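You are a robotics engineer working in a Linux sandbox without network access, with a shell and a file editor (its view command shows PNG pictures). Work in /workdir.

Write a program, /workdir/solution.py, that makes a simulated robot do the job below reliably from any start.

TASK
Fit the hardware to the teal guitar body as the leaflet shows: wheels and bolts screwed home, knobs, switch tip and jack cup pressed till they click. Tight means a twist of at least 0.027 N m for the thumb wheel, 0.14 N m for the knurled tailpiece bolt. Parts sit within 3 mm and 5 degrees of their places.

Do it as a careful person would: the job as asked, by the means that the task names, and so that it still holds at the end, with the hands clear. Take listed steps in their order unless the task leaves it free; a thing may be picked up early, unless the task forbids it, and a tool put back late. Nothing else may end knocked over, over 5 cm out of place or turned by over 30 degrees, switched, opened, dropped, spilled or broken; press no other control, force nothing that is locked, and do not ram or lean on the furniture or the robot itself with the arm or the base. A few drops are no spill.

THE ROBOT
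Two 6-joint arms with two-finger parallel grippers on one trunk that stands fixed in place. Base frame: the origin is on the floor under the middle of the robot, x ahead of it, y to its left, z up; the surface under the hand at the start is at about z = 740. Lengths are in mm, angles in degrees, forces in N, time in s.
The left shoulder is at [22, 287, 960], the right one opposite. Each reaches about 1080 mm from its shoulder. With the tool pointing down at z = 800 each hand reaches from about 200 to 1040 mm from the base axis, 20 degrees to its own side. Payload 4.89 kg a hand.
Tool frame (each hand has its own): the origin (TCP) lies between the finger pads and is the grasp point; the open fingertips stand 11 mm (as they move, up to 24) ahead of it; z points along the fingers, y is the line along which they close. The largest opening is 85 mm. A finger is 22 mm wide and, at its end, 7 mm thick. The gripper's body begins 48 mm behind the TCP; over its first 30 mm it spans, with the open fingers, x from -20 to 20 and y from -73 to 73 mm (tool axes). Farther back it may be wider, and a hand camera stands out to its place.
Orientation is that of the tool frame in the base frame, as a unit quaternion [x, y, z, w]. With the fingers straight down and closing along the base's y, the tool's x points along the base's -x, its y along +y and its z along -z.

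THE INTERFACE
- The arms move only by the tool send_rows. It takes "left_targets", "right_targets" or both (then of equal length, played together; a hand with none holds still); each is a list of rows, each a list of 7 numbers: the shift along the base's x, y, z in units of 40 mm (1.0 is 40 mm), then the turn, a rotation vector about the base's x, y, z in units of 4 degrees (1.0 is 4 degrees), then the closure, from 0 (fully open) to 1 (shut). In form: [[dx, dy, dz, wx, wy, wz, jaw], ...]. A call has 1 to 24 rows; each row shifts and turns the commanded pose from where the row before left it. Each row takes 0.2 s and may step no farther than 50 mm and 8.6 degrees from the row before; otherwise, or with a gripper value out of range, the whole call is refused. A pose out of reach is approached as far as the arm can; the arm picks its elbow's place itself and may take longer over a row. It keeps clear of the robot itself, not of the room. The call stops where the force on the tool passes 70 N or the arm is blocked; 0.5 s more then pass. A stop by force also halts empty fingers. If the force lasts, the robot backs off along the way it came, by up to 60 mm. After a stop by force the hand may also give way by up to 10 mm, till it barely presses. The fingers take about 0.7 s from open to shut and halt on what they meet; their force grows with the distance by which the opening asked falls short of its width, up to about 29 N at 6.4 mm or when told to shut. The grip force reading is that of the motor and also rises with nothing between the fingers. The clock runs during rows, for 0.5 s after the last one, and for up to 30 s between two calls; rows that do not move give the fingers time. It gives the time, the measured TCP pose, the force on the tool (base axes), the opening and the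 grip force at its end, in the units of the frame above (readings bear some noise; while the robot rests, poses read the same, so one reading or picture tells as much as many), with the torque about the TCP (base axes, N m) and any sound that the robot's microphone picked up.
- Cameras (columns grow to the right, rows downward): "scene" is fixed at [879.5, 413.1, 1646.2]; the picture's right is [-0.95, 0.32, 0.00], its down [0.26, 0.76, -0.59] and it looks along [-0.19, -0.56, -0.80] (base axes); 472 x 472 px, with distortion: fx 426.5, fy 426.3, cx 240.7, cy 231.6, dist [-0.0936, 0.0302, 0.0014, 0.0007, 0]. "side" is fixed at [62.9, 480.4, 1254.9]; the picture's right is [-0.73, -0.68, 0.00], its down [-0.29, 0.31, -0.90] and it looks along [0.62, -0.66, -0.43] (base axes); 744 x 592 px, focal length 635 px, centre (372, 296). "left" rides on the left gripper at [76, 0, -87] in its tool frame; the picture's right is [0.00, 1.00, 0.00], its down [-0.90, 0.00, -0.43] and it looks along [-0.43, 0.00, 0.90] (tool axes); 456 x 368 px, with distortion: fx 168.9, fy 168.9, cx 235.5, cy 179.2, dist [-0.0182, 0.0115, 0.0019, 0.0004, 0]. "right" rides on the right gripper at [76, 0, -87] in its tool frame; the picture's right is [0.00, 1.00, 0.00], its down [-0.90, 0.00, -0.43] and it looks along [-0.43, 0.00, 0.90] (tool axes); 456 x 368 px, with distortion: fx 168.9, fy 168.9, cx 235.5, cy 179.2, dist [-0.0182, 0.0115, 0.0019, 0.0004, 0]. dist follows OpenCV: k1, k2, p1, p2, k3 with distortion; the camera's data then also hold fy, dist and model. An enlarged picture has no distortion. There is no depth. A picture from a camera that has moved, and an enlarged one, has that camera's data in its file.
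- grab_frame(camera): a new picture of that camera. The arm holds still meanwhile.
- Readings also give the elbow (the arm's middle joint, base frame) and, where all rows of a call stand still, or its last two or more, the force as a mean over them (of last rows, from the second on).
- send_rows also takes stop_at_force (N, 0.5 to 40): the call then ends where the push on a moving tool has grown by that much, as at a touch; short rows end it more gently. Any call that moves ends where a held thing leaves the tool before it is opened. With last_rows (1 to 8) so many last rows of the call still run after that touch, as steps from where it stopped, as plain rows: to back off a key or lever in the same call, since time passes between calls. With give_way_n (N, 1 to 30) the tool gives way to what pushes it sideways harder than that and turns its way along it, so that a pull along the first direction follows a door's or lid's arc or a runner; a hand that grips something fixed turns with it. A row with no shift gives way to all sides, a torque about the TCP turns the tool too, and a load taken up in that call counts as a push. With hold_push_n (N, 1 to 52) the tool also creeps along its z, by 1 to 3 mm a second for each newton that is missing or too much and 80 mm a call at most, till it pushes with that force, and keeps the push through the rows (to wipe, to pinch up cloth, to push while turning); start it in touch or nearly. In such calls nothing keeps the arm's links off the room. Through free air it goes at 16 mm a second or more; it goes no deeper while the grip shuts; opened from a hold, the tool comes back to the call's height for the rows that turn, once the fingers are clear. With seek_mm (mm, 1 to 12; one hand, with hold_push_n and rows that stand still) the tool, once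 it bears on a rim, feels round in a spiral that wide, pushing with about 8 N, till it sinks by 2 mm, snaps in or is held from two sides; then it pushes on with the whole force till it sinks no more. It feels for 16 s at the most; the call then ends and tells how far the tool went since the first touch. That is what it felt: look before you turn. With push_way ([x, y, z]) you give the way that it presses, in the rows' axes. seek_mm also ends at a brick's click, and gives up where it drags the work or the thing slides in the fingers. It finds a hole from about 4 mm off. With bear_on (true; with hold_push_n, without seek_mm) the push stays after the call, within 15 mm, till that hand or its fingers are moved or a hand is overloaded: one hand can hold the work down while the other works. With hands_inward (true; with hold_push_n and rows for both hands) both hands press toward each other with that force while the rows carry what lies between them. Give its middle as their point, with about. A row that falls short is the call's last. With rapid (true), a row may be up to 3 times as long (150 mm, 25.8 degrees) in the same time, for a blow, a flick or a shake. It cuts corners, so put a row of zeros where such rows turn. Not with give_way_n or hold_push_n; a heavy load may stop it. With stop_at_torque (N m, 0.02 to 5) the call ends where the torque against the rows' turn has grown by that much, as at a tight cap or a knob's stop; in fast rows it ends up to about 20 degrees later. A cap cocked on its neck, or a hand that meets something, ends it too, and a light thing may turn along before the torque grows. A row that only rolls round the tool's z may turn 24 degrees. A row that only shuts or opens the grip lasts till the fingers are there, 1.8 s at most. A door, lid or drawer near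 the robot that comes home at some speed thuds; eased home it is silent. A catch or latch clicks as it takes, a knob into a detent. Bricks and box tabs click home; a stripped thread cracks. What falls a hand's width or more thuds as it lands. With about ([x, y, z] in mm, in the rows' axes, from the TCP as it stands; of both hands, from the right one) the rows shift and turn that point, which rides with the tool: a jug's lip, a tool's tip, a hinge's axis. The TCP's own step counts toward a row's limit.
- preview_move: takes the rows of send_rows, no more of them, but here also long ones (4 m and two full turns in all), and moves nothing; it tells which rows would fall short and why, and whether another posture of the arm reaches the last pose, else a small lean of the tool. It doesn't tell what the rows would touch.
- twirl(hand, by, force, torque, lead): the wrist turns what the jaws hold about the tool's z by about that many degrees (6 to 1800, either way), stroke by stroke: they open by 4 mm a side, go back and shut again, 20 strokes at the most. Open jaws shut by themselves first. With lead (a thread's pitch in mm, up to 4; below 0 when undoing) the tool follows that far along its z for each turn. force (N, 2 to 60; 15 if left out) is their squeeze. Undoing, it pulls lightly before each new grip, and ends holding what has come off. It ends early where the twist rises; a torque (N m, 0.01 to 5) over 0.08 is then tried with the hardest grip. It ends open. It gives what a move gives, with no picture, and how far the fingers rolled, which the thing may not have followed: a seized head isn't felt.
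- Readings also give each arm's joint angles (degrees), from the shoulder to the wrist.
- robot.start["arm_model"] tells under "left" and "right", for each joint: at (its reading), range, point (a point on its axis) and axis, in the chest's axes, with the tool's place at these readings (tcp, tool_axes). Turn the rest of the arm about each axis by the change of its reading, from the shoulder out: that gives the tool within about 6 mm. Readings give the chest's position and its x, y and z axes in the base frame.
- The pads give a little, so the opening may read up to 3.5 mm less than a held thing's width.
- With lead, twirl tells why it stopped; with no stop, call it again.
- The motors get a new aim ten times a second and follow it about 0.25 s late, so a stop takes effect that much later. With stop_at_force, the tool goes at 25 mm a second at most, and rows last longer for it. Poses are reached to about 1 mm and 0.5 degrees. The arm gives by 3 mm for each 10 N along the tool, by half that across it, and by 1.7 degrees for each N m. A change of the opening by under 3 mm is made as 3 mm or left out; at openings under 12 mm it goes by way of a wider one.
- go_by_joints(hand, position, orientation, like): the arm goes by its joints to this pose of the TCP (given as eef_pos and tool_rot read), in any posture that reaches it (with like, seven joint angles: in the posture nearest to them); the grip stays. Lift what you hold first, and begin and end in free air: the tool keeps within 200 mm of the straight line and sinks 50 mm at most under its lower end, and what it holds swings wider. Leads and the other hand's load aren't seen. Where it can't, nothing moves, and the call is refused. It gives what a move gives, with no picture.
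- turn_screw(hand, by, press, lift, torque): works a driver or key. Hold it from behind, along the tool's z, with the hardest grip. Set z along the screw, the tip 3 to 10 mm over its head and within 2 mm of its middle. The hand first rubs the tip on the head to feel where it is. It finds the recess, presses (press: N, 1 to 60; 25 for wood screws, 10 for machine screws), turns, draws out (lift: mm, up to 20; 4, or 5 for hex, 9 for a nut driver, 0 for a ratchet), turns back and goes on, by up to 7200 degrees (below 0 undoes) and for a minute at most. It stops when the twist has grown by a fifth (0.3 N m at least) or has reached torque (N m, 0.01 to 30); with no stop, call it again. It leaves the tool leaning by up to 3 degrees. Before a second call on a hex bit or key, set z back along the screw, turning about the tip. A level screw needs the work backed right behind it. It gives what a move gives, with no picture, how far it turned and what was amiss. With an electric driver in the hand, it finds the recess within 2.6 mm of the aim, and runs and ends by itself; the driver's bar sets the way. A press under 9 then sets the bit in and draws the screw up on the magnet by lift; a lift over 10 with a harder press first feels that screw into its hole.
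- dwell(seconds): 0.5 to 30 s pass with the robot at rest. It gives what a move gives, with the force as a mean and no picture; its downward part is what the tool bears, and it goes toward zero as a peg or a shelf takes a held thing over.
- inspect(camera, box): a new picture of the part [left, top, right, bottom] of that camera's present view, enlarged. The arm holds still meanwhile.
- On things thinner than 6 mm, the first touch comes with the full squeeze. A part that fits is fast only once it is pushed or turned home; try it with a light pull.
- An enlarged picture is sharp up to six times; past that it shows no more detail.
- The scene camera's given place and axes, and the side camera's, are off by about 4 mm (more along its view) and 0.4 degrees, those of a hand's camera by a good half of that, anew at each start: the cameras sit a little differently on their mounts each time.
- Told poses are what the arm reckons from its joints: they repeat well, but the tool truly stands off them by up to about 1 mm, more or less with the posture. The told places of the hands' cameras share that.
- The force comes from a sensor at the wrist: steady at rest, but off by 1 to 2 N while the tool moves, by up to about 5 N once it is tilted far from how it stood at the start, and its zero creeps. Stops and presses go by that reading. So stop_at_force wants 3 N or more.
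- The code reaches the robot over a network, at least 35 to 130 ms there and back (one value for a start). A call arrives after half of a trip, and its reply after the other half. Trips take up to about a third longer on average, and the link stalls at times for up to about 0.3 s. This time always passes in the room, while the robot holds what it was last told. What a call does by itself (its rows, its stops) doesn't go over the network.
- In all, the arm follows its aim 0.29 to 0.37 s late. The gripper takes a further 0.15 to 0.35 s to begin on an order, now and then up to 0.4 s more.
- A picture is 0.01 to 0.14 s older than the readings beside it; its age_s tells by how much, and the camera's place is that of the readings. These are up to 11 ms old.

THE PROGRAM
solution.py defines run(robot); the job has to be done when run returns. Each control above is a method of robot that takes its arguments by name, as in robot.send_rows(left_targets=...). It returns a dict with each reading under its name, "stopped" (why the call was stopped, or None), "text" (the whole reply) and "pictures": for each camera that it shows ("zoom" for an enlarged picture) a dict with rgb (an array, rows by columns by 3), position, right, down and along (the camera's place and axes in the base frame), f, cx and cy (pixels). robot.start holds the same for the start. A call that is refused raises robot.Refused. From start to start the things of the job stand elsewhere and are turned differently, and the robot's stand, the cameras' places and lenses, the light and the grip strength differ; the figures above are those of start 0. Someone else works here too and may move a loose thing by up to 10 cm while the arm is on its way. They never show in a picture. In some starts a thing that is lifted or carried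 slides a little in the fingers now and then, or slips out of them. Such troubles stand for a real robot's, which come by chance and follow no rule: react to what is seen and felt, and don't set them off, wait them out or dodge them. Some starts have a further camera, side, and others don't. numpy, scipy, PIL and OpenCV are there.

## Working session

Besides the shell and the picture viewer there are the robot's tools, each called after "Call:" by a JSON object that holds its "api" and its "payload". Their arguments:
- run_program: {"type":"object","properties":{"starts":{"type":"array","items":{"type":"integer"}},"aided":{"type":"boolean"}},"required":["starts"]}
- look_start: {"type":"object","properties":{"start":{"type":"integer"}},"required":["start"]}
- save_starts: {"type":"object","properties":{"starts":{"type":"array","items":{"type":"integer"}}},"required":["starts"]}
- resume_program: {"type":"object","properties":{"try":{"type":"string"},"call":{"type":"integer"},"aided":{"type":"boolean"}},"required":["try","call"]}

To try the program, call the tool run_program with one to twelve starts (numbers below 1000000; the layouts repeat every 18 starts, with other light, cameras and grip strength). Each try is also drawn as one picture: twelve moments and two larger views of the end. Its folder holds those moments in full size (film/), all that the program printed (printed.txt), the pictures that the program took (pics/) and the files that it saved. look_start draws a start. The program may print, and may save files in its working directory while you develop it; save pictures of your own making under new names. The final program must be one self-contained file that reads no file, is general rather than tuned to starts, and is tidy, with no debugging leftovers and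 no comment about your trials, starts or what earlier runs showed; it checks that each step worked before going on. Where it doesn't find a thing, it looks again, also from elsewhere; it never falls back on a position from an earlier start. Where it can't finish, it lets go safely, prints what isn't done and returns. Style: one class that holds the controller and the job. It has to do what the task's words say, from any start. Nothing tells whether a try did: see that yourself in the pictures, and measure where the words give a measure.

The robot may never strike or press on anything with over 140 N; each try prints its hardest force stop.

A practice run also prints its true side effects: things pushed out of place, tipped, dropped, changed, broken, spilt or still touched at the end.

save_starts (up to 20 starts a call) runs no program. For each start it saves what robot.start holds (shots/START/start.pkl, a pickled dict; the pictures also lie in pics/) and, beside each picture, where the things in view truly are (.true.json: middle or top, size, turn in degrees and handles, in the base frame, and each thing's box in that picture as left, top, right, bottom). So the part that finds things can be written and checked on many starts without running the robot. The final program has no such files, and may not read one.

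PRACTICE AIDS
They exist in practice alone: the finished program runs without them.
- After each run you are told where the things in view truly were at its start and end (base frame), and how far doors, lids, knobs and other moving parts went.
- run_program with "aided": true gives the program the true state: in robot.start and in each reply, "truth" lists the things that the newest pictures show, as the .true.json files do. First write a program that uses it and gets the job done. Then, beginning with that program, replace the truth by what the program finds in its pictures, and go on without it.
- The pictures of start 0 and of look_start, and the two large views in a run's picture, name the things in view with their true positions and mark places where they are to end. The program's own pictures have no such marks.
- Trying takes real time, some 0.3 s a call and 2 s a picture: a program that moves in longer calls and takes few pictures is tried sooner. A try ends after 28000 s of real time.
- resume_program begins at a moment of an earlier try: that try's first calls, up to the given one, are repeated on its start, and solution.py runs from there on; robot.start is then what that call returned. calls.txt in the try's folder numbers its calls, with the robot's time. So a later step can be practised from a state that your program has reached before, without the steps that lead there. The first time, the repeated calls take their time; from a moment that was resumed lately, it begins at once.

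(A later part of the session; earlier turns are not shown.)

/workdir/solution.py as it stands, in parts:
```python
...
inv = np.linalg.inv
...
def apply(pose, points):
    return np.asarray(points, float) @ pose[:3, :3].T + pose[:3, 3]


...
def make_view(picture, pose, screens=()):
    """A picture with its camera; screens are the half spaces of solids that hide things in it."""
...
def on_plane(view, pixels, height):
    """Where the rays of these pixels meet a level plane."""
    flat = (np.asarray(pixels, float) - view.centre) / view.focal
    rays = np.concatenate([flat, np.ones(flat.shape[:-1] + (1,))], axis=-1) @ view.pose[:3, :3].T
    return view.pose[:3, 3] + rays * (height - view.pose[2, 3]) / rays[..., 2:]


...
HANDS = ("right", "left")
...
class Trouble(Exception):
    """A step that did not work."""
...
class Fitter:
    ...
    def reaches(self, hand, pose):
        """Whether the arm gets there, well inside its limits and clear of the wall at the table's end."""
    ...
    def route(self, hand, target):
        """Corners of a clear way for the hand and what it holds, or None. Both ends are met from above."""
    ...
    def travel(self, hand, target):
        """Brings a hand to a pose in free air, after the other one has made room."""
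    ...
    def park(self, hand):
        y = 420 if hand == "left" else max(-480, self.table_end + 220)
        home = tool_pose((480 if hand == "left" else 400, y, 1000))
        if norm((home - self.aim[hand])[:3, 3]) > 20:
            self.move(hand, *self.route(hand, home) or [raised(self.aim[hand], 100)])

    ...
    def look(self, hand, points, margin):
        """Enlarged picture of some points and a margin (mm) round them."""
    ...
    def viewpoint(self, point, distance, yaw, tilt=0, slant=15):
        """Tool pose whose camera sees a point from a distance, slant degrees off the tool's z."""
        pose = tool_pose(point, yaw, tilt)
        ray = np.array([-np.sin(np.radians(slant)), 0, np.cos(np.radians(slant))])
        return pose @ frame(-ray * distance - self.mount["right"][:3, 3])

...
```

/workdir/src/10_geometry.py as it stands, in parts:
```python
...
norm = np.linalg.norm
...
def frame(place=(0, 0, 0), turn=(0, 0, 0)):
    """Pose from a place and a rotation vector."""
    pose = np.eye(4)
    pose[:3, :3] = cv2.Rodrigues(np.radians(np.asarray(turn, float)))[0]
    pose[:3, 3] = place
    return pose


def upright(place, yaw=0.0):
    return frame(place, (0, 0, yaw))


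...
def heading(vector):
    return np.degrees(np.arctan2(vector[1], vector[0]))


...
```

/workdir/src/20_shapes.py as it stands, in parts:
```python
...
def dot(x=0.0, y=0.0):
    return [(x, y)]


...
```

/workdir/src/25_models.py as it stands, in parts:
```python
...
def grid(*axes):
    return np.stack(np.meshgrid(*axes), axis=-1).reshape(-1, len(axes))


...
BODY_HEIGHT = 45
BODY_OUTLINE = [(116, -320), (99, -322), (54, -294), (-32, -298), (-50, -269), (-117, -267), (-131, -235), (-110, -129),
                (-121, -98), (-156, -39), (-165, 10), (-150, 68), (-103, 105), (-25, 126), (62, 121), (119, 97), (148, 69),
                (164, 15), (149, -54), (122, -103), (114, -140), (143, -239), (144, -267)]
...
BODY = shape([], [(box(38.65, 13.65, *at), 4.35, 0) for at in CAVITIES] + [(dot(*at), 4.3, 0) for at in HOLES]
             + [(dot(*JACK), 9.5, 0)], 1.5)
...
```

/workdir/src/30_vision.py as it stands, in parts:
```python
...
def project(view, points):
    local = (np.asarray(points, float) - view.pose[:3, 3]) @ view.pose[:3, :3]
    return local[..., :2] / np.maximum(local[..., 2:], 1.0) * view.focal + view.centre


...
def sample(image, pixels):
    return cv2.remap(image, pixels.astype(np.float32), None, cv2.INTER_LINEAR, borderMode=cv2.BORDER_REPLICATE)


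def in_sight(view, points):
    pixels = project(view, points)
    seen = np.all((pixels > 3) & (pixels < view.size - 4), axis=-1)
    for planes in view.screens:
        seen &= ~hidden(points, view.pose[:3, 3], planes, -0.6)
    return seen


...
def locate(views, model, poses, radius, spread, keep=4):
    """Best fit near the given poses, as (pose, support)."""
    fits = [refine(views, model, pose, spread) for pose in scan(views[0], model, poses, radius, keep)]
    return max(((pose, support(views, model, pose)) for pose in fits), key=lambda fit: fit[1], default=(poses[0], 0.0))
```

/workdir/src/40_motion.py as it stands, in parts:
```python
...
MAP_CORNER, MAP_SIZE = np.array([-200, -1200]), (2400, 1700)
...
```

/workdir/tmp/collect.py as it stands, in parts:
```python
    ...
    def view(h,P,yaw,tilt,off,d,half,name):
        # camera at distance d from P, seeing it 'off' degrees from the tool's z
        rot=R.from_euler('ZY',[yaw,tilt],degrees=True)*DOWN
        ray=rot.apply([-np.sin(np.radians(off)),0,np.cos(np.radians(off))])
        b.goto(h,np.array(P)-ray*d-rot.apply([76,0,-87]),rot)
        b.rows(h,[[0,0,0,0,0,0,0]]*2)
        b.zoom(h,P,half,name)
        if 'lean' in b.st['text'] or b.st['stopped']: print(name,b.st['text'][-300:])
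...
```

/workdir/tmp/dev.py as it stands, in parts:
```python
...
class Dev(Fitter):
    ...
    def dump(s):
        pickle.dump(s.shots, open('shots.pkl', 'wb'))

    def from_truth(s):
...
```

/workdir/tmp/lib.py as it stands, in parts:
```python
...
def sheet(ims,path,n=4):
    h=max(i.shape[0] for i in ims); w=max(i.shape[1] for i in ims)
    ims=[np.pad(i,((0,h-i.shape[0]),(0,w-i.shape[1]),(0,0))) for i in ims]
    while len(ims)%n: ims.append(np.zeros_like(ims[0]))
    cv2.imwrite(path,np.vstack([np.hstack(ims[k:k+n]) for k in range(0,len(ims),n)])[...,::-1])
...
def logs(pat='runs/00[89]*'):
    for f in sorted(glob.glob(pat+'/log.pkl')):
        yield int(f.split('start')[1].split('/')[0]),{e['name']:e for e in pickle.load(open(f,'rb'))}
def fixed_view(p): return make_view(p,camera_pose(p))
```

```bash
cd /workdir && cat src/50_handling.py; cat tmp/dev.py tmp/exp3.py
```

```text
    # ---- planning

    def grasps(self, part):
        """Ways to take a part as (cost, tool pose, skew), the plainest first."""
        model, slope = part.model, lean(part.pose)
        point = apply(part.pose, (0, 0, model.hold))
        if slope > 10:
            turns = [(heading(part.pose[:3, 2]) + flip, 0) for flip in (0, 180)]
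        elif model.long:
            turns = [(heading(part.pose[:3, 0]) + flip + skew, abs(skew)) for flip in (0, 180) for skew in range(-45, 46, 15)]
        else:
            turns = [(yaw, 0) for yaw in range(-150, 151, 15)]
        room = model.hold - model.floor if slope < 45 else model.width / 2 - 1
        found = []
        for (yaw, skew), tilt in itertools.product(turns, range(-45, 56, 5)):
            sine, cosine = np.sin(np.radians(tilt)), np.cos(np.radians(tilt))
            edge = min(11, 0.5 * room / max(abs(sine), 1e-3))
            depth = (room - edge * abs(sine)) / cosine
            tool = tool_pose(point, wrap(yaw), tilt) @ frame((np.sign(tilt) * (11 - edge), 0, depth - fingertip(model.width)))
            slant = 180 - lean(inv(part.pose) @ tool)
            if slant < 46 and abs(wrap(yaw)) < 165:
                found.append((0.6 * abs(tilt) + slant + 3 * skew + 0.06 * abs(wrap(yaw)), tool, skew))
        return sorted(found, key=lambda grasp: grasp[0])

    def room_for(self, terrain, tool, width, opening):
        points = apply(tool, hand_points(width, opening))
        return (points[:, 2] > ground(terrain, points) + 0.3).all()

    def delivery(self, hand, terrain, model, in_hand, site, height, any_way):
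        """Tool pose that stands a held part upright at a site, or None."""
        turns = range(0, 360, 15) if any_way else (0, 180)
        tools = [site @ upright(UP * height, turn) @ inv(in_hand) for turn in turns]
        for tool in sorted(tools, key=lambda tool: abs(tool_angles(tool)[0])):
            if (abs(tool_angles(tool)[0]) < 165 and self.room_for(terrain, tool, model.width, model.width + 6)
                    and self.reaches(hand, tool) and self.reaches(hand, raised(tool, LIFT + 10))):
                return tool
        return None

    def plan(self, part, site):
        """Hand, grasp and opening for a part, and a spare place where it can't go straight to its site."""
        model, terrain = part.model, self.terrain(part)
        options = []
        for (cost, tool, skew), hand, (gap, extra) in itertools.product(self.grasps(part), HANDS, ((14, 0), (6, 12))):
            cost += extra + 4 * (hand != self.hand) + 8 * (hand != self.planned)
            if not skew and lean(part.pose) < 10 and lean(inv(part.pose) @ tool) > 180 - 21:
                options.append((cost, hand, tool, skew, gap, None))
            options += [(cost + 40 + k, hand, tool, skew, gap, self.body @ frame((*at, 0))) for k, at in enumerate(SPARE_PLACES)]
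        for _, hand, tool, skew, gap, spare in sorted(options, key=lambda option: option[0]):
            opening = min(model.width / np.cos(np.radians(skew)) + 22 * np.tan(np.radians(skew)) + gap, 85)
            if not (self.room_for(terrain, tool, model.width, opening) and self.reaches(hand, tool)
                    and self.reaches(hand, raised(tool, LIFT))):
                continue
            in_hand = inv(tool) @ facing(part.pose, tool)
            if spare is None:
                goal = self.delivery(hand, terrain, model, in_hand, site, model.release, not model.long)
            elif norm((spare - part.pose)[:2, 3]) < 15 or not self.vacant(terrain, spare, model.radius):
                continue
            else:
                goal = self.delivery(hand, terrain, model, in_hand, spare, 0, True)
            if goal is not None:
                return SimpleNamespace(hand=hand, tool=tool, opening=opening, spare=spare)
        raise Trouble("no way to take it")

    def vacant(self, terrain, site, radius):
        around = grid(*[np.linspace(-radius, radius, 31)] * 2, [0])
        return (abs(ground(terrain, apply(site, around[norm(around, axis=1) <= radius])) - site[2, 3]) < 1).all()

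    # ---- handling

    def sight(self, hand, part):
        """Looks at a loose part from close by and corrects its pose; tells whether it is there."""
        model = part.model
        view = self.look(hand, apply(part.pose, model.points), 14)
        spread = (3, 3, 0.7, 0, 0, 4 * model.long) if lean(part.pose) < 10 else (3, 3, 3, 6, 6, 0)
        pose, score = locate([view], model, [part.pose], 14, spread)
        self.debug("sight", model.name, (pose - part.pose)[:3, 3], score, view=view, fits=[(model, pose)])
        if score > 0.35:
            part.pose = pose
        return score > 0.35

    def take(self, part, site):
        """Picks a part up; gives the plan that was followed."""
        self.planned = self.hand
        for _ in range(3):
            plan, expected = self.plan(part, site), part.pose
            hand = self.planned = plan.hand
            self.debug("plan", hand, tool_angles(plan.tool), plan.tool[:3, 3], plan.opening, plan.spare is not None)
            self.closure[hand] = 1 - plan.opening / 85
            self.travel(hand, raised(plan.tool, LIFT))
            if not self.sight(hand, part):
                raise Trouble("it is no longer there")
            tool = shifted(plan.tool, (part.pose - expected)[:3, 3])
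            if part.model.long:
                tool = part.pose @ inv(expected) @ plan.tool
            if lean(part.pose) < 10 and self.room_for(self.terrain(part), tool, part.model.width, plan.opening):
                break
            if norm((part.pose - expected)[:3, 3]) < 1.5:
                break
        self.move(hand, raised(tool, 30), raised(tool, 14), stride=25)
        if self.sink(hand, tool[2, 3], 3.5, 5):
            self.rise(hand, 1.2)
        tool = self.pose(hand)
        width = self.set_jaws(hand, 0)
        if not -4.5 < width - part.model.width < (12 if part.model.long else 2):
            self.set_jaws(hand, plan.opening)
            self.rise(hand, LIFT)
            raise Trouble("the fingers did not close on it")
        part.in_hand = inv(tool) @ facing(part.pose, tool)
        part.in_hand[1, 3] = 0
        self.held = part
        self.rise(hand, 25, 10)
        return plan

    def check_hold(self):
        """Measures how the held part sits between the fingers."""
        part, hand = self.held, self.hand
        model, tool = part.model, self.pose(hand)
        if self.state[hand + "_width"] < model.width - 5:
            raise Trouble("it slipped out of the fingers")
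        expected = tool @ part.in_hand
        view = self.look(hand, apply(expected, model.points), 4)
        pose, score = locate([view], model, [expected], 5, (2, 1, 0.7, 1, 2, 2 * model.long))
        free = refine([view], model, pose, (5, 5, 5, 5, 5, 3 * model.long), (3, 2, 2, 2))
        self.debug("hold", model.name, (inv(expected) @ pose)[:3, 3], turn_between(np.eye(4), inv(expected) @ pose), score,
                   "free", (inv(expected) @ free)[:3, 3], turn_between(np.eye(4), inv(expected) @ free), view=view, fits=[(model, pose)])
        part.in_hand = inv(tool) @ pose

    def sight_site(self, site, feature):
        """Pose of a site, from a close look at the feature that stands there."""
        hand, long = self.hand, np.ptp(feature.points[:, 0]) > 50
        view = self.look(hand, apply(site, feature.points), 8)
        if self.held:
            view.screens += [placed(planes, self.pose(hand) @ self.held.in_hand) for planes in self.held.model.hulls]
        pose, score = locate([view], feature, [site], 10, (3, 3, 0.5, 0, 0, 1 * long))
        free = refine([view], feature, pose, (5, 5, 5, 0, 0, 1 * long), (3, 2, 2, 2))
        self.debug("site", (pose - site)[:3, 3], turn_between(site, pose)[2], score, "free", (free - site)[:3, 3], view=view, fits=[(feature, pose)])
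        if score < 0.35:
            raise Trouble("its site is not to be seen")
        return pose

    def aligned(self, goal, site, height, any_way):
        """The tool pose next to goal that has the held part upright on the site's axis."""
        part = goal @ self.held.in_hand
        turn = heading((inv(site) @ part)[:3, 0])
        return site @ upright(UP * height, turn if any_way else 180 * round(turn / 180)) @ inv(self.held.in_hand)

    def bring(self, site, feature):
        """Carries the held part over its site; gives the tool pose at which its foot is at the entry."""
        part, hand = self.held, self.hand
        model = part.model
        goal = self.delivery(hand, self.terrain(part), model, part.in_hand, site, model.release, not model.long)
        if goal is None:
            raise Trouble("its site is out of reach")
        aside = np.cross(goal[:3, 1], UP) * (0 if model.long else 12) + goal[:3, 1] * (model.width / 2 + 32) * model.long
        hover = raised(goal, max(model.entry + 18, 40) - model.release)
        self.travel(hand, next(pose for pose in (shifted(hover, aside), shifted(hover, -aside), hover) if self.reaches(hand, pose)))
        self.check_hold()
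        site = self.sight_site(site, feature)
        entry = self.aligned(goal, site, model.entry, not model.long)
        self.move(hand, raised(entry, max(14, 34 - model.entry)), raised(entry, 3), stride=20)
        return entry, site

    def let_go(self):
        part, hand = self.held, self.hand
        part.pose = self.pose(hand) @ part.in_hand
        self.set_jaws(hand, part.model.width + 6)
        self.held = None

    def set_down(self, spare):
        """Stands the held part on a spare place, to be taken anew."""
        part, hand = self.held, self.hand
        goal = self.delivery(hand, self.terrain(part), part.model, part.in_hand, spare, 0, True)
        if goal is None:
            raise Trouble("the spare place is out of reach")
        self.travel(hand, raised(goal, 40))
        self.check_hold()
        goal = self.aligned(goal, spare, 0, True)
        self.move(hand, raised(goal, 4), stride=20)
        self.sink(hand, goal[2, 3] - 0.5, 1.2, 3)
        self.let_go()
        part.pose = upright((*part.pose[:2, 3], spare[2, 3]), heading(part.pose[:3, 0]))

    def fetch(self, part, site):
        for _ in range(3):
            plan = self.take(part, site)
            if plan.spare is None:
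                return
            self.set_down(plan.spare)
        raise Trouble("no good hold on it")


import pickle, time
np.set_printoptions(suppress=True, linewidth=220, precision=2)


class Spy:
    def __init__(s, robot):
        s.r = robot; s.start = robot.start; s.Refused = robot.Refused; s.f = open('log.txt', 'w'); s.n = 0; s.truth = robot.start.get('truth')

    def __getattr__(s, name):
        def call(**kw):
            t0 = time.time(); r = getattr(s.r, name)(**kw); s.n += 1; t0 = time.time() - t0
            if r.get('truth'): s.truth = r['truth']
            if 'time' in r and name != 'grab_frame':
                h = kw.get('hand') or ('left' if 'left_targets' in kw else 'right')
                rows = kw.get(h + '_targets'); o = {k: v for k, v in kw.items() if 'targets' not in k and k != 'hand'}
                P = frame(r[h + '_eef_pos']); P[:3, :3] = Rotation.from_quat(r[h + '_tool_rot']).as_matrix()
                extra = [l for l in r['text'].split('\n') if l.strip() and not l.startswith(('left_', 'right_', 'chest', 'time', 'truth', 'left joints', 'right joints'))]
                print(f"  #{s.n} t{r['time']:.0f}/{t0:.0f} {h[0]} {name if not rows else len(rows)} {o or ''} {r[h+'_eef_pos']} {tool_angles(P).round(1).tolist()} F{r[h+'_force']} Tz{r[h+'_torque'][2]} w{r[h+'_width']} g{r[h+'_grasp_force']} {' | '.join(l[:150].replace(' hand): the force on the tool changed by as much as was asked; the commanded pose now lies on the row', 'F')[:(30 if 'force on the tool changed' in l else 150)] for l in extra)}", file=s.f, flush=True)
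            return r
        return call


class Dev(Fitter):
    def __init__(s, robot):
        s.shots = []
        Fitter.__init__(s, Spy(robot))

    def debug(s, *a, view=None, fits=()):
        tag = ''
        if view is not None:
            tag = f'[{len(s.shots)}]'
            s.shots.append(dict(name=' '.join(x for x in a[:2] if isinstance(x, str)), rgb=view.rgb, pose=view.pose, focal=view.focal, centre=view.centre, screens=view.screens, n=s.robot.n,
                                fits=[([k for k, v in globals().items() if v is m][0], p) for m, p in fits], truth=s.robot.truth, tool=s.pose(s.hand) if s.hand else None))
        print(tag, *[round(x, 2) if isinstance(x, float) else x for x in a], file=s.robot.f, flush=True)

    def dump(s):
        pickle.dump(s.shots, open('shots.pkl', 'wb'))

    def from_truth(s):
        T = s.robot.start['truth']
        get = lambda n: [x for x in T if x['name'] == n]
        if get('teal guitar body'): bx, by = get('teal guitar body')[0]['centre'][:2]
        else:
            t = get('jack cup')[0]['centre']; bx, by = t[0] - 75, t[1] - 292.5
        s.body = frame((bx, by + 98.7, 785)); s.tray = frame((bx + 52.5, by + 317.5, 756)); s.table_end = by - 405
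        s.leaflet = frame((bx + 225, by + 40, 740))
        names = {'cream pickup': PICKUP, 'six-saddle bridge': BRIDGE, 'tailpiece': TAILPIECE, 'cream switch ring': RING, 'thumb wheel': WHEEL, 'knurled tailpiece bolt': BOLT,
                 'orange ribbed knob': KNOB, 'black ribbed knob': KNOB, 'cream switch tip': TIP, 'jack cup': CUP}
        for t in T:
            if t['name'] in names:
                m = names[t['name']]
                pose = upright((*t['centre'][:2], t['foot_top_z'][0]), t['yaw'] + 90)
                if t['tilt'] > 45: pose = upright(t['centre'], t['yaw'] - 99) @ frame(turn=(0, 84, 0)) @ frame((0, 0, -9))
                s.loose.append(SimpleNamespace(model=m, pose=pose, colour=t['name'].split()[0]))


TOP_HOLE = shape([], [(dot(), 4.5, 13)], 0.5)


def experiment(s):
    s.from_truth()
    s.calibrate('left'); s.calibrate('right')
    def pick(m, colour=None): return next(p for p in s.loose if p.model is m and colour in (None, p.colour))
    def done(p, site, z):
        s.loose = [q for q in s.loose if q is not p]; p.pose = site @ frame((0, 0, z)); s.fitted.append(p)
    def peek(site, m, z):
        s.rise(s.hand, 40, still=1); e = site @ frame((0, 0, z)); v = s.look(s.hand, apply(e, m.points), 8)
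        pose, sc = locate([v], m, [raised(e, k) for k in range(-6, 10, 2)], 2, (.5, .5, 3, 0, 0, 0)); s.debug('peek', (pose - site)[:3, 3], sc, view=v, fits=[(m, pose)])
    def foot(p): return (s.pose(s.hand) @ p.in_hand)[2, 3] - 785
    def probe(p, to, step=1.5, force=4):
        s.debug('probe', s.sink(s.hand, s.pose(s.hand)[2, 3] - foot(p) + to, step, force), 'foot', foot(p))
    def roll(to, **kw):
        a = s.aim[s.hand]; y = tool_angles(a)[0]; q = s.state[s.hand + '_joint angles'][6]; by = to - q
        n = int(abs(by) / 24) + 1
        return s.follow(s.hand, [a @ frame(turn=(0, 0, by * k / n * (1 if s.hand == 'left' else -1))) for k in range(1, n + 1)], **kw)
    def screw(p, lead, strokes, guard, torque):
        sg = 1 if s.hand == 'left' else -1
        for k in range(strokes):
            s.set_jaws(s.hand, 27); roll(-165 * sg)
            if k: s.rise(s.hand, -lead * 330 / 360)
            s.set_jaws(s.hand, 18)
            if roll(165 * sg, stop_at_torque=guard): break
        s.set_jaws(s.hand, 27); roll(0)
        for k in range(4):
            s.note(s.robot.twirl(hand=s.hand, by=1800, force=15, torque=torque, lead=lead))
            if 'twist' in s.state['text'] or s.state['stopped']: break
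        s.held = None; s.closure[s.hand] = 1 - s.state[s.hand + '_width'] / 85; s.aim[s.hand] = s.pose(s.hand)
        roll(0)
    def step(f):
        try: f()
        except Trouble as e:
            s.debug('TROUBLE', str(e)); s.set_jaws(s.hand, 50); s.held = None; s.rise(s.hand, 50)
    def wheel():
        p = pick(WHEEL); site = s.body @ frame((*POSTS[0], 0)); s.fetch(p, site); e, site = s.bring(site, POST)
        probe(p, 1); screw(p, .7, 6, .06, .045); peek(site, WHEEL, 0); done(p, site, 0)
    def tail():
        p = pick(TAILPIECE); site = s.body; s.fetch(p, site); e, site = s.bring(site, HOLE_PAIR)
        probe(p, -1.5, 1.2, 3); s.let_go(); peek(site, TAILPIECE, 0); done(p, site, 0)
    def bolt():
        p = pick(BOLT); site = s.body @ frame((*HOLES[0], 0)); s.fetch(p, site); e, site = s.bring(site, TOP_HOLE)
        probe(p, -9); screw(p, 1.25, 3, .1, .2); peek(site, BOLT, -10); done(p, site, -10)
    def push(m, at, feature, z0, z1, colour=None):
        p = pick(m, colour); site = s.body @ frame((*at, 0)); s.fetch(p, site); e, site = s.bring(site, feature)
        probe(p, z0); probe(p, z0 - 8, 1.2, 12); probe(p, z0 - 12, 1.2, 15); s.let_go(); peek(site, m, z1); done(p, site, z1)
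    def ring_():
        p = pick(RING); site = s.body @ frame((*SWITCH, 0)); s.fetch(p, site); e, site = s.bring(site, LEVER)
        probe(p, 3); s.let_go(); peek(site, RING, 0); done(p, site, 0)
    def cup():
        p = pick(CUP); site = s.body @ frame((*JACK, 0)); s.fetch(p, site); e, site = s.bring(site, JACK_HOLE)
        probe(p, -12); s.let_go(); s.rise(s.hand, 16); s.set_jaws(s.hand, 0)
        for f in (4, 12, 15): s.debug('top', s.sink(s.hand, 785 + 20, 1.2, f), s.pose(s.hand)[2, 3] - 24 - 785)
        s.closure[s.hand] = .5; peek(site, CUP, -15); done(p, site, -15)
    step(wheel); step(tail); step(ring_); step(lambda: push(TIP, SWITCH, LEVER, 8, 10)); step(bolt)
    step(lambda: push(KNOB, ORANGE_POTS[0], POT, 2, 3, 'orange')); step(cup)


def run(robot):
    s = Dev(robot)
    try:
        experiment(s)
    finally:
        s.dump()
```

```bash
cd /workdir && ls; ls runs; cat tmp/lib.py tmp/collect.py; ls runs/008_start18 runs/008_start18/pics | head -40; cat tmp/truth18.txt | head -60
```

```text
pics
runs
shots
solution.py
src
start0
tmp
002_start0
003_start0
004_start6
005_start0
006_start0
006_start2
007_start4
008_start18
008_start19
008_start20
008_start21
008_start22
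008_start23
008_start24
008_start25
008_start26
009_start27
009_start28
009_start29
009_start30
009_start31
009_start32
009_start33
009_start34
009_start35
010_start28
011_start28
012_start28
import glob,pickle,sys
for f in sorted(glob.glob('/workdir/src/[123]*.py')): exec(open(f).read())
np.set_printoptions(suppress=True,linewidth=200,precision=2)
def draw(view,model,pose,im=None,k=2,col=(255,0,0)):
    if im is None: im=cv2.resize(view.rgb,None,fx=k,fy=k,interpolation=cv2.INTER_CUBIC)
    _,px,_=edges_in_view(view,model,pose)
    for u,v in px: cv2.circle(im,(int(round(((u+.5)*k-.5)*16)),int(round(((v+.5)*k-.5)*16))),14,col,-1,cv2.LINE_AA,4)
    return im
def sheet(ims,path,n=4):
    h=max(i.shape[0] for i in ims); w=max(i.shape[1] for i in ims)
    ims=[np.pad(i,((0,h-i.shape[0]),(0,w-i.shape[1]),(0,0))) for i in ims]
    while len(ims)%n: ims.append(np.zeros_like(ims[0]))
    cv2.imwrite(path,np.vstack([np.hstack(ims[k:k+n]) for k in range(0,len(ims),n)])[...,::-1])
def told(e,mode=0):
    p=e['pic']; T=np.eye(4); T[:3,:3]=Rotation.from_matrix(np.array([p['right'],p['down'],p['along']]).T).as_matrix()
    T[:3,3]=p['position'] if mode else e['pos']+T[:3,:3]@[0,-30.8,-110.7]; return T
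def vw(e,fix,mode=0):
    p=e['pic']; return make_view(p,told(e,mode)@fix)
def paramfit(views,build,x0,sig,pose,spread,reaches=(5,4,3,2,2,2)):
    """coordinate-free fit: model params x, pose, per-view pixel shift"""
    from scipy.spatial import cKDTree
    x=np.array(x0,float); sig=np.array(sig,float); sh=np.zeros((len(views),2)); free=np.flatnonzero(spread); c0=[v.centre.copy() for v in views]
    for reach in reaches:
        m=build(*x); ms=[build(*(x+.02*np.eye(len(x))[k])) for k in range(len(x))]; J=[];O=[];W=[]
        for i,v in enumerate(views):
            v.centre=c0[i]+sh[i]
            loc,px,n=edges_in_view(v,m,pose); o,c=match_edges(v,px,n,reach); cols=[]
            for mk in ms:
                l2,p2,_=edges_in_view(v,mk,pose); d,j=cKDTree(l2).query(loc); g=((p2[j]-px)*n).sum(1)/.02; g[d>.1]=0; cols.append(g)
            for k in free: cols.append(((project(v,apply(pose@frame(*(.01*np.eye(6)[k]).reshape(2,3)),loc))-px)*n).sum(1)*100)
            S=np.zeros((len(px),2*len(views))); S[:,2*i:2*i+2]=n
            J.append(np.c_[np.array(cols).T,S]);O.append(o);W.append(c)
        J=np.vstack(J);O=np.concatenate(O);W=np.concatenate(W)
        P=np.diag(1/np.r_[sig,np.array(spread)[free],[.5]*sh.size]**2); cur=np.r_[x-x0,np.zeros(len(free)),sh.ravel()]; st=np.zeros(len(cur))
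        for _ in range(5):
            w=.3*W/(1+((O-J@st)/(.35*reach))**2)**2; st=np.linalg.solve(J.T*w@J+P,J.T*w@O-P@cur)
        x+=st[:len(x)]; d=np.zeros(6); d[free]=st[len(x):len(x)+len(free)]; pose=pose@frame(*d.reshape(2,3)); sh+=st[len(x)+len(free):].reshape(-1,2)
    return x,pose,sh
def logs(pat='runs/00[89]*'):
    for f in sorted(glob.glob(pat+'/log.pkl')):
        yield int(f.split('start')[1].split('/')[0]),{e['name']:e for e in pickle.load(open(f,'rb'))}
def fixed_view(p): return make_view(p,camera_pose(p))
def run(robot):
    b=B(robot); b.show=lambda *a:None
    T=robot.start['truth']
    def get(n): return [x for x in T if x['name']==n]
    if get('teal guitar body'): bx,by=get('teal guitar body')[0]['centre'][:2]
    else:
        t=get('jack cup')[0]['centre']; bx,by=t[0]-75,t[1]-292.5
    def view(h,P,yaw,tilt,off,d,half,name):
        # camera at distance d from P, seeing it 'off' degrees from the tool's z
        rot=R.from_euler('ZY',[yaw,tilt],degrees=True)*DOWN
        ray=rot.apply([-np.sin(np.radians(off)),0,np.cos(np.radians(off))])
        b.goto(h,np.array(P)-ray*d-rot.apply([76,0,-87]),rot)
        b.rows(h,[[0,0,0,0,0,0,0]]*2)
        b.zoom(h,P,half,name)
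        if 'lean' in b.st['text'] or b.st['stopped']: print(name,b.st['text'][-300:])
    b.goto('left',[500,420,1050],DOWN)
    view('right',[bx,by,785],0,0,5,400,230,'body')
    view('right',[bx,by+60,785],0,0,5,300,130,'body2')
    view('right',[bx+290,by,850],0,-40,15,330,190,'leaflet')
    b.goto('right',[bx-100,by-100,1000],DOWN)
    view('right',[bx-130,by-290,740],-90,-20,8,350,135,'wall0')
    view('right',[bx+130,by-290,740],-90,-20,8,350,135,'wall1')
    b.goto('right',[bx-100,by-100,1000],DOWN)
    b.goto('right',[400,min(by-100,-330),1050],DOWN)
    view('left',[bx-130,by+280,740],0,0,5,350,160,'near')
    view('left',[bx+130,by+290,740],0,-5,10,350,160,'far')
    view('left',[bx+52,by+317,756],0,0,10,300,105,'tray')
    b.log.append(dict(name='start',truth=T,b=(bx,by),pics=robot.start['pictures']))
    b.save()
runs/008_start18:
calls.txt
film
film.png
log.pkl
pics
printed.txt
solution.py

runs/008_start18/pics:
000_left.json
000_left.png
000_right.json
000_right.png
000_scene.json
000_scene.png
000_side.json
000_side.png
005_zoom.json
005_zoom.png
008_zoom.json
008_zoom.png
012_zoom.json
012_zoom.png
017_zoom.json
017_zoom.png
020_zoom.json
020_zoom.png
027_zoom.json
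027_zoom.png
030_zoom.json
030_zoom.png
034_zoom.json
034_zoom.png
== 0 []
    black lead [619.0, 316.0, 743.0] None None None ['corners', 'top_z']
    black ribbed knob [577.0, 100.0, 748.0] -2.0 0 [740.0, 756.0] []
    black ribbed knob [697.0, 211.0, 748.0] 80.0 0 [740.0, 756.0] []
    cream pickup [796.0, -477.0, 754.0] 98.0 0 [740.0, 768.0] []
    cream pickup [913.0, -495.0, 754.0] -41.0 0 [740.0, 768.0] []
    cream switch ring [682.0, 145.0, 765.0] -90.0 0 [764.0, 766.0] []
    cream switch tip [672.0, 116.0, 761.0] 73.0 84 [753.0, 770.0] []
    jack cup [785.0, 120.0, 759.0] -90.0 0 [748.0, 770.0] []
    knurled tailpiece bolt [845.0, 120.0, 758.0] -90.0 0 [743.0, 774.0] []
    knurled tailpiece bolt [845.0, 170.0, 758.0] -90.0 0 [743.0, 774.0] []
    orange ribbed knob [575.0, 171.0, 748.0] -162.0 0 [740.0, 756.0] []
    orange ribbed knob [918.0, 149.0, 748.0] 89.0 0 [740.0, 756.0] []
    six-saddle bridge [513.0, -372.0, 746.0] 170.0 0 [740.0, 753.0] []
    tailpiece [630.0, -509.0, 746.0] 146.0 0 [740.0, 753.0] []
    thumb wheel [730.0, 170.0, 766.0] -90.0 0 [764.0, 769.0] []
    thumb wheel [743.0, 132.0, 758.0] -95.0 0 [756.0, 761.0] []
== 1 []
    black ribbed knob [534.0, -53.0, 748.0] 16.0 0 [740.0, 756.0] []
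    black ribbed knob [925.0, 44.0, 748.0] -29.0 0 [740.0, 756.0] []
    cream pickup [734.0, -644.0, 754.0] 8.0 0 [740.0, 768.0] []
    cream pickup [873.0, -621.0, 754.0] 106.0 0 [740.0, 768.0] []
    cream switch ring [682.0, -5.0, 765.0] -90.0 0 [764.0, 766.0] []
    cream switch tip [784.0, -9.0, 761.0] -136.0 84 [753.0, 770.0] []
    jack cup [785.0, -30.0, 759.0] -90.0 0 [748.0, 770.0] []
    knurled tailpiece bolt [845.0, -30.0, 758.0] -90.0 0 [743.0, 774.0] []
    knurled tailpiece bolt [845.0, 20.0, 758.0] -90.0 0 [743.0, 774.0] []
    orange ribbed knob [592.0, 79.0, 748.0] -108.0 0 [740.0, 756.0] []
    orange ribbed knob [609.0, -46.0, 748.0] -67.0 0 [740.0, 756.0] []
    six-saddle bridge [652.0, -620.0, 746.0] 119.0 0 [740.0, 753.0] []
    tailpiece [554.0, -608.0, 746.0] -44.0 0 [740.0, 753.0] []
    teal guitar body [710.0, -322.0, 775.0] -90.0 0 [743.0, 807.0] []
    thumb wheel [730.0, -30.0, 766.0] -90.0 0 [764.0, 769.0] []
    thumb wheel [730.0, 20.0, 766.0] -90.0 0 [764.0, 769.0] []
== 2 []
    black lead [669.0, 316.0, 743.0] None None None ['corners', 'top_z']
    black ribbed knob [566.0, -36.0, 748.0] 79.0 0 [740.0, 756.0] []
    black ribbed knob [583.0, 115.0, 748.0] 81.0 0 [740.0, 756.0] []
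    cream pickup [864.0, -493.0, 754.0] -79.0 0 [740.0, 768.0] []
    cream pickup [970.0, -473.0, 754.0] 99.0 0 [740.0, 768.0] []
    cream switch ring [732.0, 145.0, 765.0] -90.0 0 [764.0, 766.0] []
    cream switch tip [731.0, 109.0, 761.0] -98.0 84 [753.0, 770.0] []
    jack cup [835.0, 120.0, 759.0] -90.0 0 [748.0, 770.0] []
    knurled tailpiece bolt [895.0, 120.0, 758.0] -90.0 0 [743.0, 774.0] []
    knurled tailpiece bolt [895.0, 170.0, 758.0] -90.0 0 [743.0, 774.0] []
    orange ribbed knob [647.0, 216.0, 748.0] 86.0 0 [740.0, 756.0] []
    orange ribbed knob [855.0, 228.0, 748.0] -128.0 0 [740.0, 756.0] []
    six-saddle bridge [760.0, -510.0, 746.0] 178.0 0 [740.0, 753.0] []
    tailpiece [655.0, -495.0, 746.0] 64.0 0 [740.0, 753.0] []
    thumb wheel [780.0, 120.0, 766.0] -90.0 0 [764.0, 769.0] []
    thumb wheel [780.0, 170.0, 766.0] -90.0 0 [764.0, 769.0] []
== 3 []
    black lead [669.0, 216.0, 743.0] None None None ['corners', 'top_z']
    black ribbed knob [678.0, 2.0, 748.0] -142.0 0 [740.0, 756.0] []
    black ribbed knob [992.0, 94.0, 748.0] 118.0 0 [740.0, 756.0] []
    cream pickup [840.0, -592.0, 754.0] 150.0 0 [740.0, 768.0] []
    cream pickup [948.0, -609.0, 754.0] -87.0 0 [740.0, 768.0] []
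    cream switch ring [732.0, 45.0, 765.0] -90.0 0 [764.0, 766.0] []
    cream switch tip [763.0, 4.0, 761.0] 155.0 84 [753.0, 770.0] []
    jack cup [835.0, 20.0, 759.0] -90.0 0 [748.0, 770.0] []
```

View /workdir/start0/pics/000_scene.png

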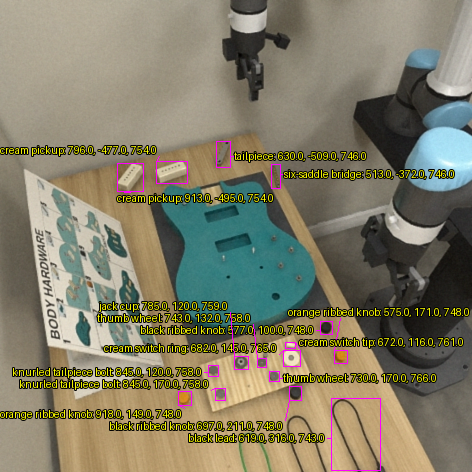

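```bash
cd /workdir && cat > tmp/v1.py <<'E'
exec(open('tmp/lib.py').read())
L=dict(logs())
s=int(sys.argv[1]); e=L[s]
ims=[e[n]['pic']['rgb'] for n in ('body','leaflet','wall0','wall1','near','far','tray')]+[e['start']['pics']['scene']['rgb']]
print([i.shape for i in ims], e['start']['pics'].keys(), e['body']['pic'].keys(), e['body'].keys())
sheet(ims,'tmp/a.png',4)
E
python tmp/v1.py 24
```

```text
[(373, 456, 3), (373, 456, 3), (373, 456, 3), (373, 456, 3), (373, 456, 3), (373, 456, 3), (373, 456, 3), (472, 472, 3)] dict_keys(['scene', 'right', 'left', 'side']) dict_keys(['position', 'right', 'down', 'along', 'f', 'cx', 'cy', 'age_s', 'rgb']) dict_keys(['name', 'hand', 'pic', 'pos', 'rot', 'aim', 'truth'])
```

View /workdir/tmp/a.png

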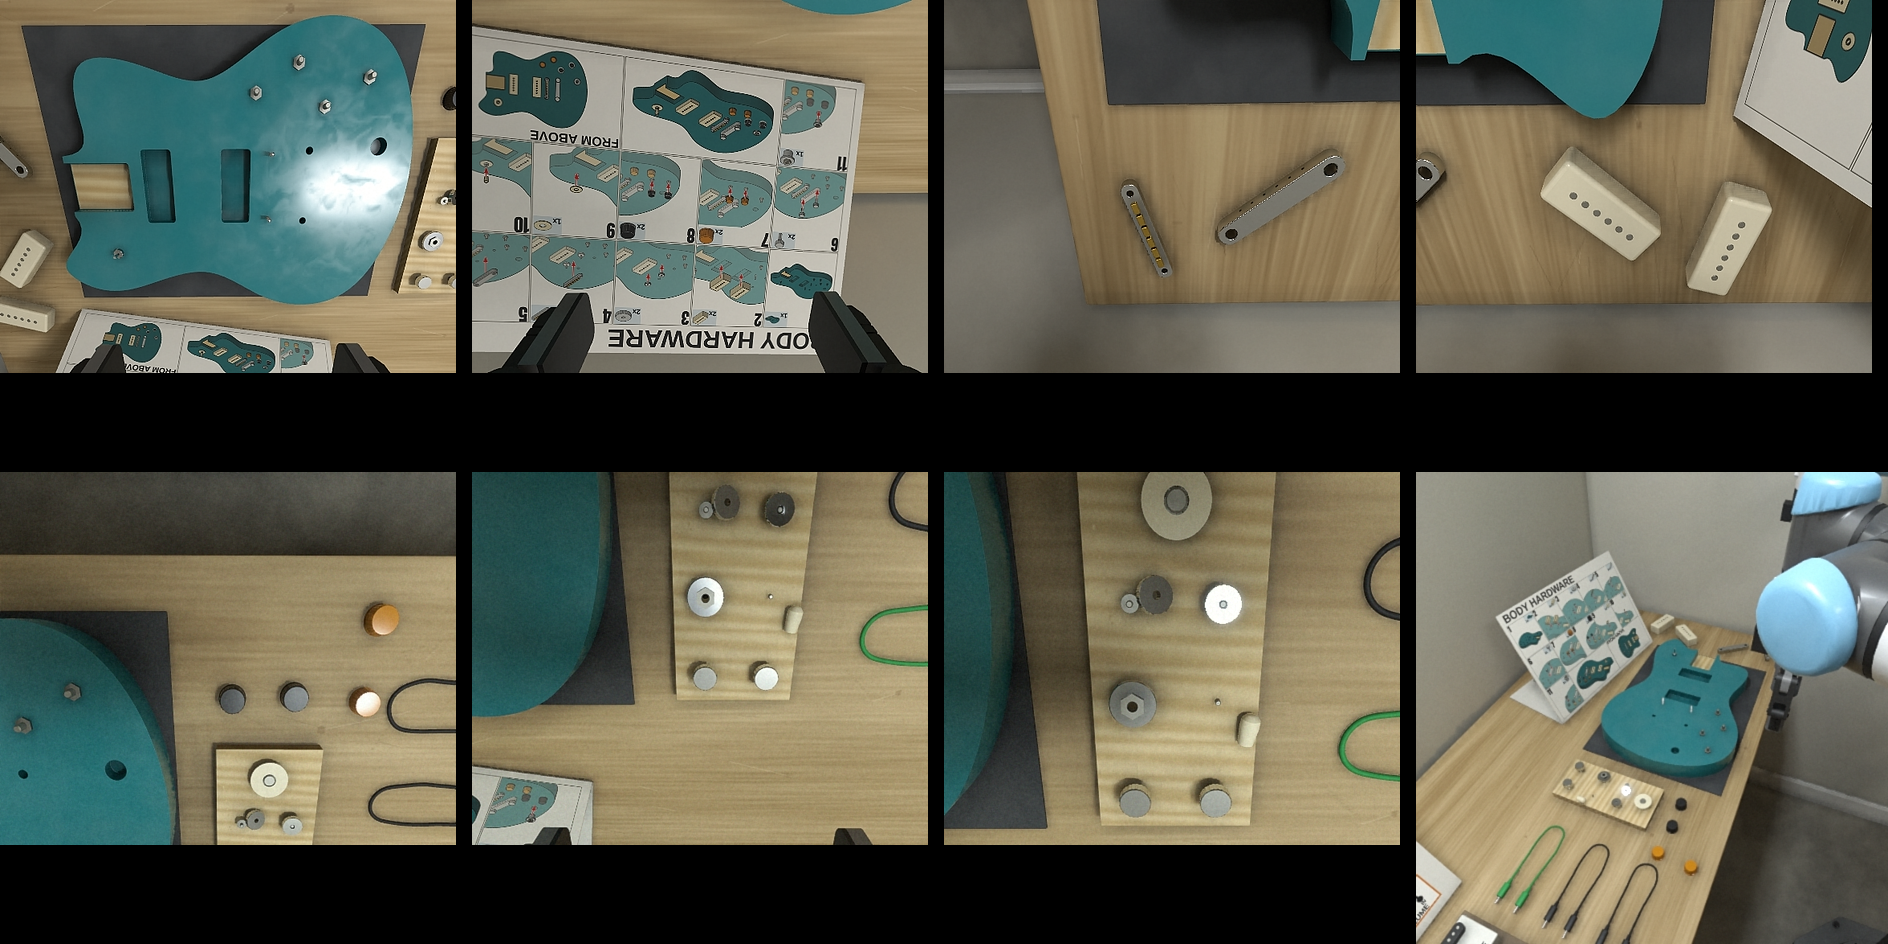

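```bash
cd /workdir && cat > src/35_finding.py <<'E'


# ---------------------------------------------------------------- finding things

CELL = 4


def teal(lab):
    return (lab[..., 1] < -9) & (abs(lab[..., 2]) < -1.2 * lab[..., 1])


def plan_view(view, image, height):
    """The image laid out on the map at a height, in cells of CELL mm; zero where the view shows nothing."""
    places = grid(*(MAP_CORNER[k] + np.arange(0, MAP_SIZE[1 - k], CELL) for k in (0, 1)), [height])
    shows = in_sight(view, places)
    columns = MAP_SIZE[1] // CELL
    return sample(image.astype(np.float32), project(view, places).reshape(-1, columns, 2)) * shows.reshape(-1, columns)


def match_patches(plan, patches, height, yaws):
    """Pose and score at which weighted outlines, given as (corners, weight), best cover a plan view."""
    half = int(max(norm(corners, axis=1).max() for corners, _ in patches) / CELL) + 1
    fits = []
    for yaw in yaws:
        pattern = np.zeros((2 * half + 1, 2 * half + 1), np.float32)
        for corners, weight in patches:
            corners = np.dot(corners, upright((0, 0, 0), yaw)[:2, :2].T) / CELL + half
            cv2.fillPoly(pattern, [np.round(corners * 16).astype(np.int32)], weight, shift=4)
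        _, score, _, at = cv2.minMaxLoc(cv2.filter2D(plan, -1, pattern / abs(pattern).sum(), borderType=cv2.BORDER_CONSTANT))
        fits.append((upright((*(MAP_CORNER + np.multiply(at, CELL)), height), yaw), score))
    return max(fits, key=lambda fit: fit[1])


def rough_body(view):
    """Pose of the body from its colour and outline, and how well they match."""
    corners = np.array(BODY_OUTLINE, float)
    middle = corners.mean(axis=0)
    plan = plan_view(view, teal(view.lab) * 2 - 1, TABLE + BODY_HEIGHT)
    pose, score = match_patches(plan, [((corners - middle) * 1.2, -1), (corners - middle, 1)], TABLE + BODY_HEIGHT, range(0, 360, 4))
    return pose @ frame((*-middle, 0)), score
E
cat > tmp/f1.py <<'E'
exec(open('tmp/lib.py').read())
import time
TABLE=740.;MAP_CORNER, MAP_SIZE = np.array([-200, -1200]), (2400, 1700)
for s,e in logs():
    bx,by=e['start']['b']; B=frame((bx,by+98.7,785)); out=[]
    t=time.time()
    for p in (e['start']['pics']['scene'],e['body']['pic']):
        v=fixed_view(p); pose,sc=rough_body(v); out+=[(pose-B)[:2,3].round(),round(heading(pose[:3,0])),round(sc,2)]
    pose,sc=locate([v],BODY,[pose@frame((0,-100,0),(0,0,a))@frame((0,100,0)) for a in np.arange(-4,4.1,1)],16,(8,8,3,0,0,2))
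    print(s,*out,(pose-B)[:3,3],round(heading(pose[:3,0]),2),round(sc,2),round(time.time()-t,1))
E
python tmp/f1.py
```

```text
18 [ 6. 17.] 0 0.88 [-2. -3.] 0 0.76 [-1.46 -2.63 -2.66] 0.1 0.99 2.1
19 [-18.  31.] 0 0.73 [ 2. -1.] 0 0.77 [ 2.53 -2.29 -1.64] -0.08 0.96 2.0
20 [ 0. 17.] 0 0.84 [ 0. -3.] 0 0.73 [ 1.39 -2.91 -3.27] -0.13 0.96 2.2
21 [16. 25.] 0 0.83 [ 0. -3.] 0 0.73 [ 1.48 -2.63 -2.28] 0.16 0.96 2.2
22 [2. 5.] 0 0.85 [-2.  1.] 0 0.74 [-0.65 -0.76  1.94] -0.06 0.98 2.2
23 [10.  3.] 0 0.82 [-2. -1.] 0 0.71 [-2.02  0.31  0.26] -0.02 0.97 2.3
24 [-6. 29.] 0 0.86 [-2. -3.] 0 0.72 [-0.97 -1.52 -2.36] 0.31 0.98 2.2
25 [14. 31.] -4 0.79 [-2. -1.] 0 0.76 [-3.86 -1.38  2.94] 0.36 0.98 2.2
26 [-4. 17.] 0 0.85 [0. 1.] 0 0.74 [-1.46  0.41 -5.13] 0.03 0.95 2.0
27 [-8. 15.] 0 0.88 [-4.  3.] 0 0.74 [-3.82  3.35  1.99] 0.24 0.97 2.1
28 [-2. -3.] 0 0.91 [-6. -3.] 0 0.78 [-4.11 -2.77  1.98] -0.13 0.97 2.2
29 [-8. 21.] 0 0.83 [4. 1.] 0 0.76 [ 3.16  0.98 -2.34] 0.1 0.96 2.3
30 [26. 33.] -4 0.79 [ 2. -3.] 0 0.73 [ 1.59 -4.63 -3.42] -0.24 0.92 1.9
31 [12. 25.] -4 0.78 [ 4. -3.] 0 0.79 [ 1.84 -2.6  -1.4 ] -0.1 0.97 2.0
32 [8. 9.] 0 0.84 [-4.  1.] 0 0.69 [-2.71  0.77  1.24] 0.04 0.95 2.2
33 [-4. 13.] 0 0.87 [ 0. -3.] 0 0.73 [ 1.58 -1.56 -3.63] -0.0 0.96 2.2
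34 [0. 9.] 0 0.86 [-8.  1.] 0 0.73 [-6.93  0.05  0.19] -0.01 0.93 2.1
35 [ 6. 17.] 0 0.83 [6. 1.] 0 0.7 [ 3.58  0.84 -0.31] 0.08 0.95 2.0
```

```bash
cd /workdir && cat >> src/35_finding.py <<'E'


def mosaic(views, point, half, cell=0.6):
    """Joins pictures taken from one place into a view straight down on a square round a point."""
    pose = frame(views[0].pose[:3, 3], (180, 0, 0))
    local, size = apply(inv(pose), point), int(2 * half / cell)
    picture = {"f": local[2] / cell, "cx": size / 2 - local[0] / cell, "cy": size / 2 - local[1] / cell,
               "rgb": np.zeros((size, size, 3), np.uint8)}
    places = on_plane(make_view(picture, pose), grid(np.arange(size), np.arange(size)), point[2]).reshape(size, size, 3)
    for view in views:
        pixels = project(view, places)
        inside = np.all((pixels > 1) & (pixels < view.size - 2), axis=-1) | (view is views[0])
        picture["rgb"][inside] = sample(view.rgb, pixels)[inside]
    return make_view(picture, pose, views[0].screens)
E
cat > src/45_survey.py <<'E'

    # ---- surveying

    def overlook(self, point, distance, yaws=(0, -45, 45, -90, 90)):
        """Brings a hand's camera over a point."""
        nearer = sorted(HANDS, key=lambda hand: abs(point[1] - (250 if hand == "left" else -350)) - 150 * (hand == self.hand))
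        for tilt, yaw, hand in itertools.product((0, -10, -20, -30), yaws, [self.hand] if self.held else nearer):
            pose = self.viewpoint(point, distance, yaw, tilt, 7)
            if self.reaches(hand, pose) and self.route(hand, pose):
                self.closure[hand] *= self.held is not None
                self.travel(hand, pose)
                return
        raise Trouble("no place to look from")

    def top_view(self, point, half):
        tiles = [apply(frame(point), grid((0, x), (0, y), [0])) for x in (-half, half) for y in (-half, half)]
        return mosaic([self.look(self.hand, tile, 3) for tile in tiles], point, half)
E
cat > tmp/exp4.py <<'E'


def run(robot):
    s = Dev(robot); log = {}
    s.from_truth(); log['b'] = s.body[:2, 3] - (0, 98.7); log['truth'] = robot.start['truth']; s.loose = []
    def keep(name, v): log[name] = dict(rgb=v.rgb, pose=v.pose, f=v.focal, cx=v.centre[0], cy=v.centre[1], screens=v.screens, truth=s.robot.truth, hand=s.hand)
    try:
        s.hand = 'left'
        mid = apply(s.body, (0, -98, 0))
        s.park('left'); s.hand = 'right'
        s.overlook(mid, 400)
        keep('wide', s.look(s.hand, mid, 2000))
        for k, at in enumerate([(-120, -370), (190, -370), (30, 220), (-150, 180), (200, 180)]):
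            p = apply(s.body, (*at, -45)); s.overlook(p, 420); keep(f'm{k}', s.top_view(p, 205))
    finally:
        pickle.dump(log, open('log.pkl', 'wb'))
E
cat src/*.py tmp/dev.py tmp/exp4.py > solution.py; python -c "import ast;ast.parse(open('solution.py').read())"
```

```text
(no output)
```

Call:
{"api": "run_program", "payload": {"starts": [36], "aided": true}}

```text
start 36: the program ran to its end; ended at 26 s after 29 calls; force stops 0; side effects: none; picture: runs/013_start36/film.png
truly, at the start (base frame, mm): cream pickup middle [913.0, -494.0, 754.0], turned -41.0 degrees; cream pickup middle [796.0, -477.0, 754.0], turned 98.0 degrees; six-saddle bridge middle [513.0, -372.0, 746.0], turned 170.0 degrees; tailpiece middle [630.0, -509.0, 746.0], turned 146.0 degrees; cream switch ring middle [682.0, 145.0, 765.0], turned -90.0 degrees; thumb wheel middle [730.0, 170.0, 766.0], turned -90.0 degrees; knurled tailpiece bolt middle [845.0, 170.0, 758.0], turned -90.0 degrees; orange ribbed knob middle [575.0, 172.0, 748.0], turned -162.0 degrees; black ribbed knob middle [577.0, 100.0, 748.0], turned -2.0 degrees; thumb wheel middle [743.0, 133.0, 758.0], turned -95.0 degrees; knurled tailpiece bolt middle [845.0, 120.0, 758.0], turned -90.0 degrees; orange ribbed knob middle [918.0, 149.0, 748.0], turned 89.0 degrees; black ribbed knob middle [697.0, 211.0, 748.0], turned 80.0 degrees; cream switch tip middle [672.0, 116.0, 761.0], turned 73.0 degrees; jack cup middle [785.0, 120.0, 759.0], turned -90.0 degrees; black lead middle [619.0, 316.0, 743.0]
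truly, at the end (base frame, mm): cream pickup middle [913.0, -494.0, 754.0], turned -41.0 degrees; cream pickup middle [796.0, -477.0, 754.0], turned 98.0 degrees; six-saddle bridge middle [513.0, -372.0, 746.0], turned 170.0 degrees; tailpiece middle [630.0, -509.0, 746.0], turned 146.0 degrees; cream switch ring middle [682.0, 145.0, 765.0], turned -90.0 degrees; thumb wheel middle [730.0, 170.0, 766.0], turned -90.0 degrees; knurled tailpiece bolt middle [845.0, 170.0, 758.0], turned -90.0 degrees; orange ribbed knob middle [575.0, 172.0, 748.0], turned -162.0 degrees; black ribbed knob middle [577.0, 100.0, 748.0], turned -2.0 degrees; thumb wheel middle [743.0, 133.0, 758.0], turned -95.0 degrees; knurled tailpiece bolt middle [845.0, 120.0, 758.0], turned -90.0 degrees; orange ribbed knob middle [918.0, 149.0, 748.0], turned 89.0 degrees; black ribbed knob middle [697.0, 211.0, 748.0], turned 80.0 degrees; cream switch tip middle [672.0, 116.0, 761.0], turned 73.0 degrees; jack cup middle [785.0, 120.0, 759.0], turned -90.0 degrees; leaflet middle [1051.0, -134.0, 873.0], turned -86.0 degrees
```

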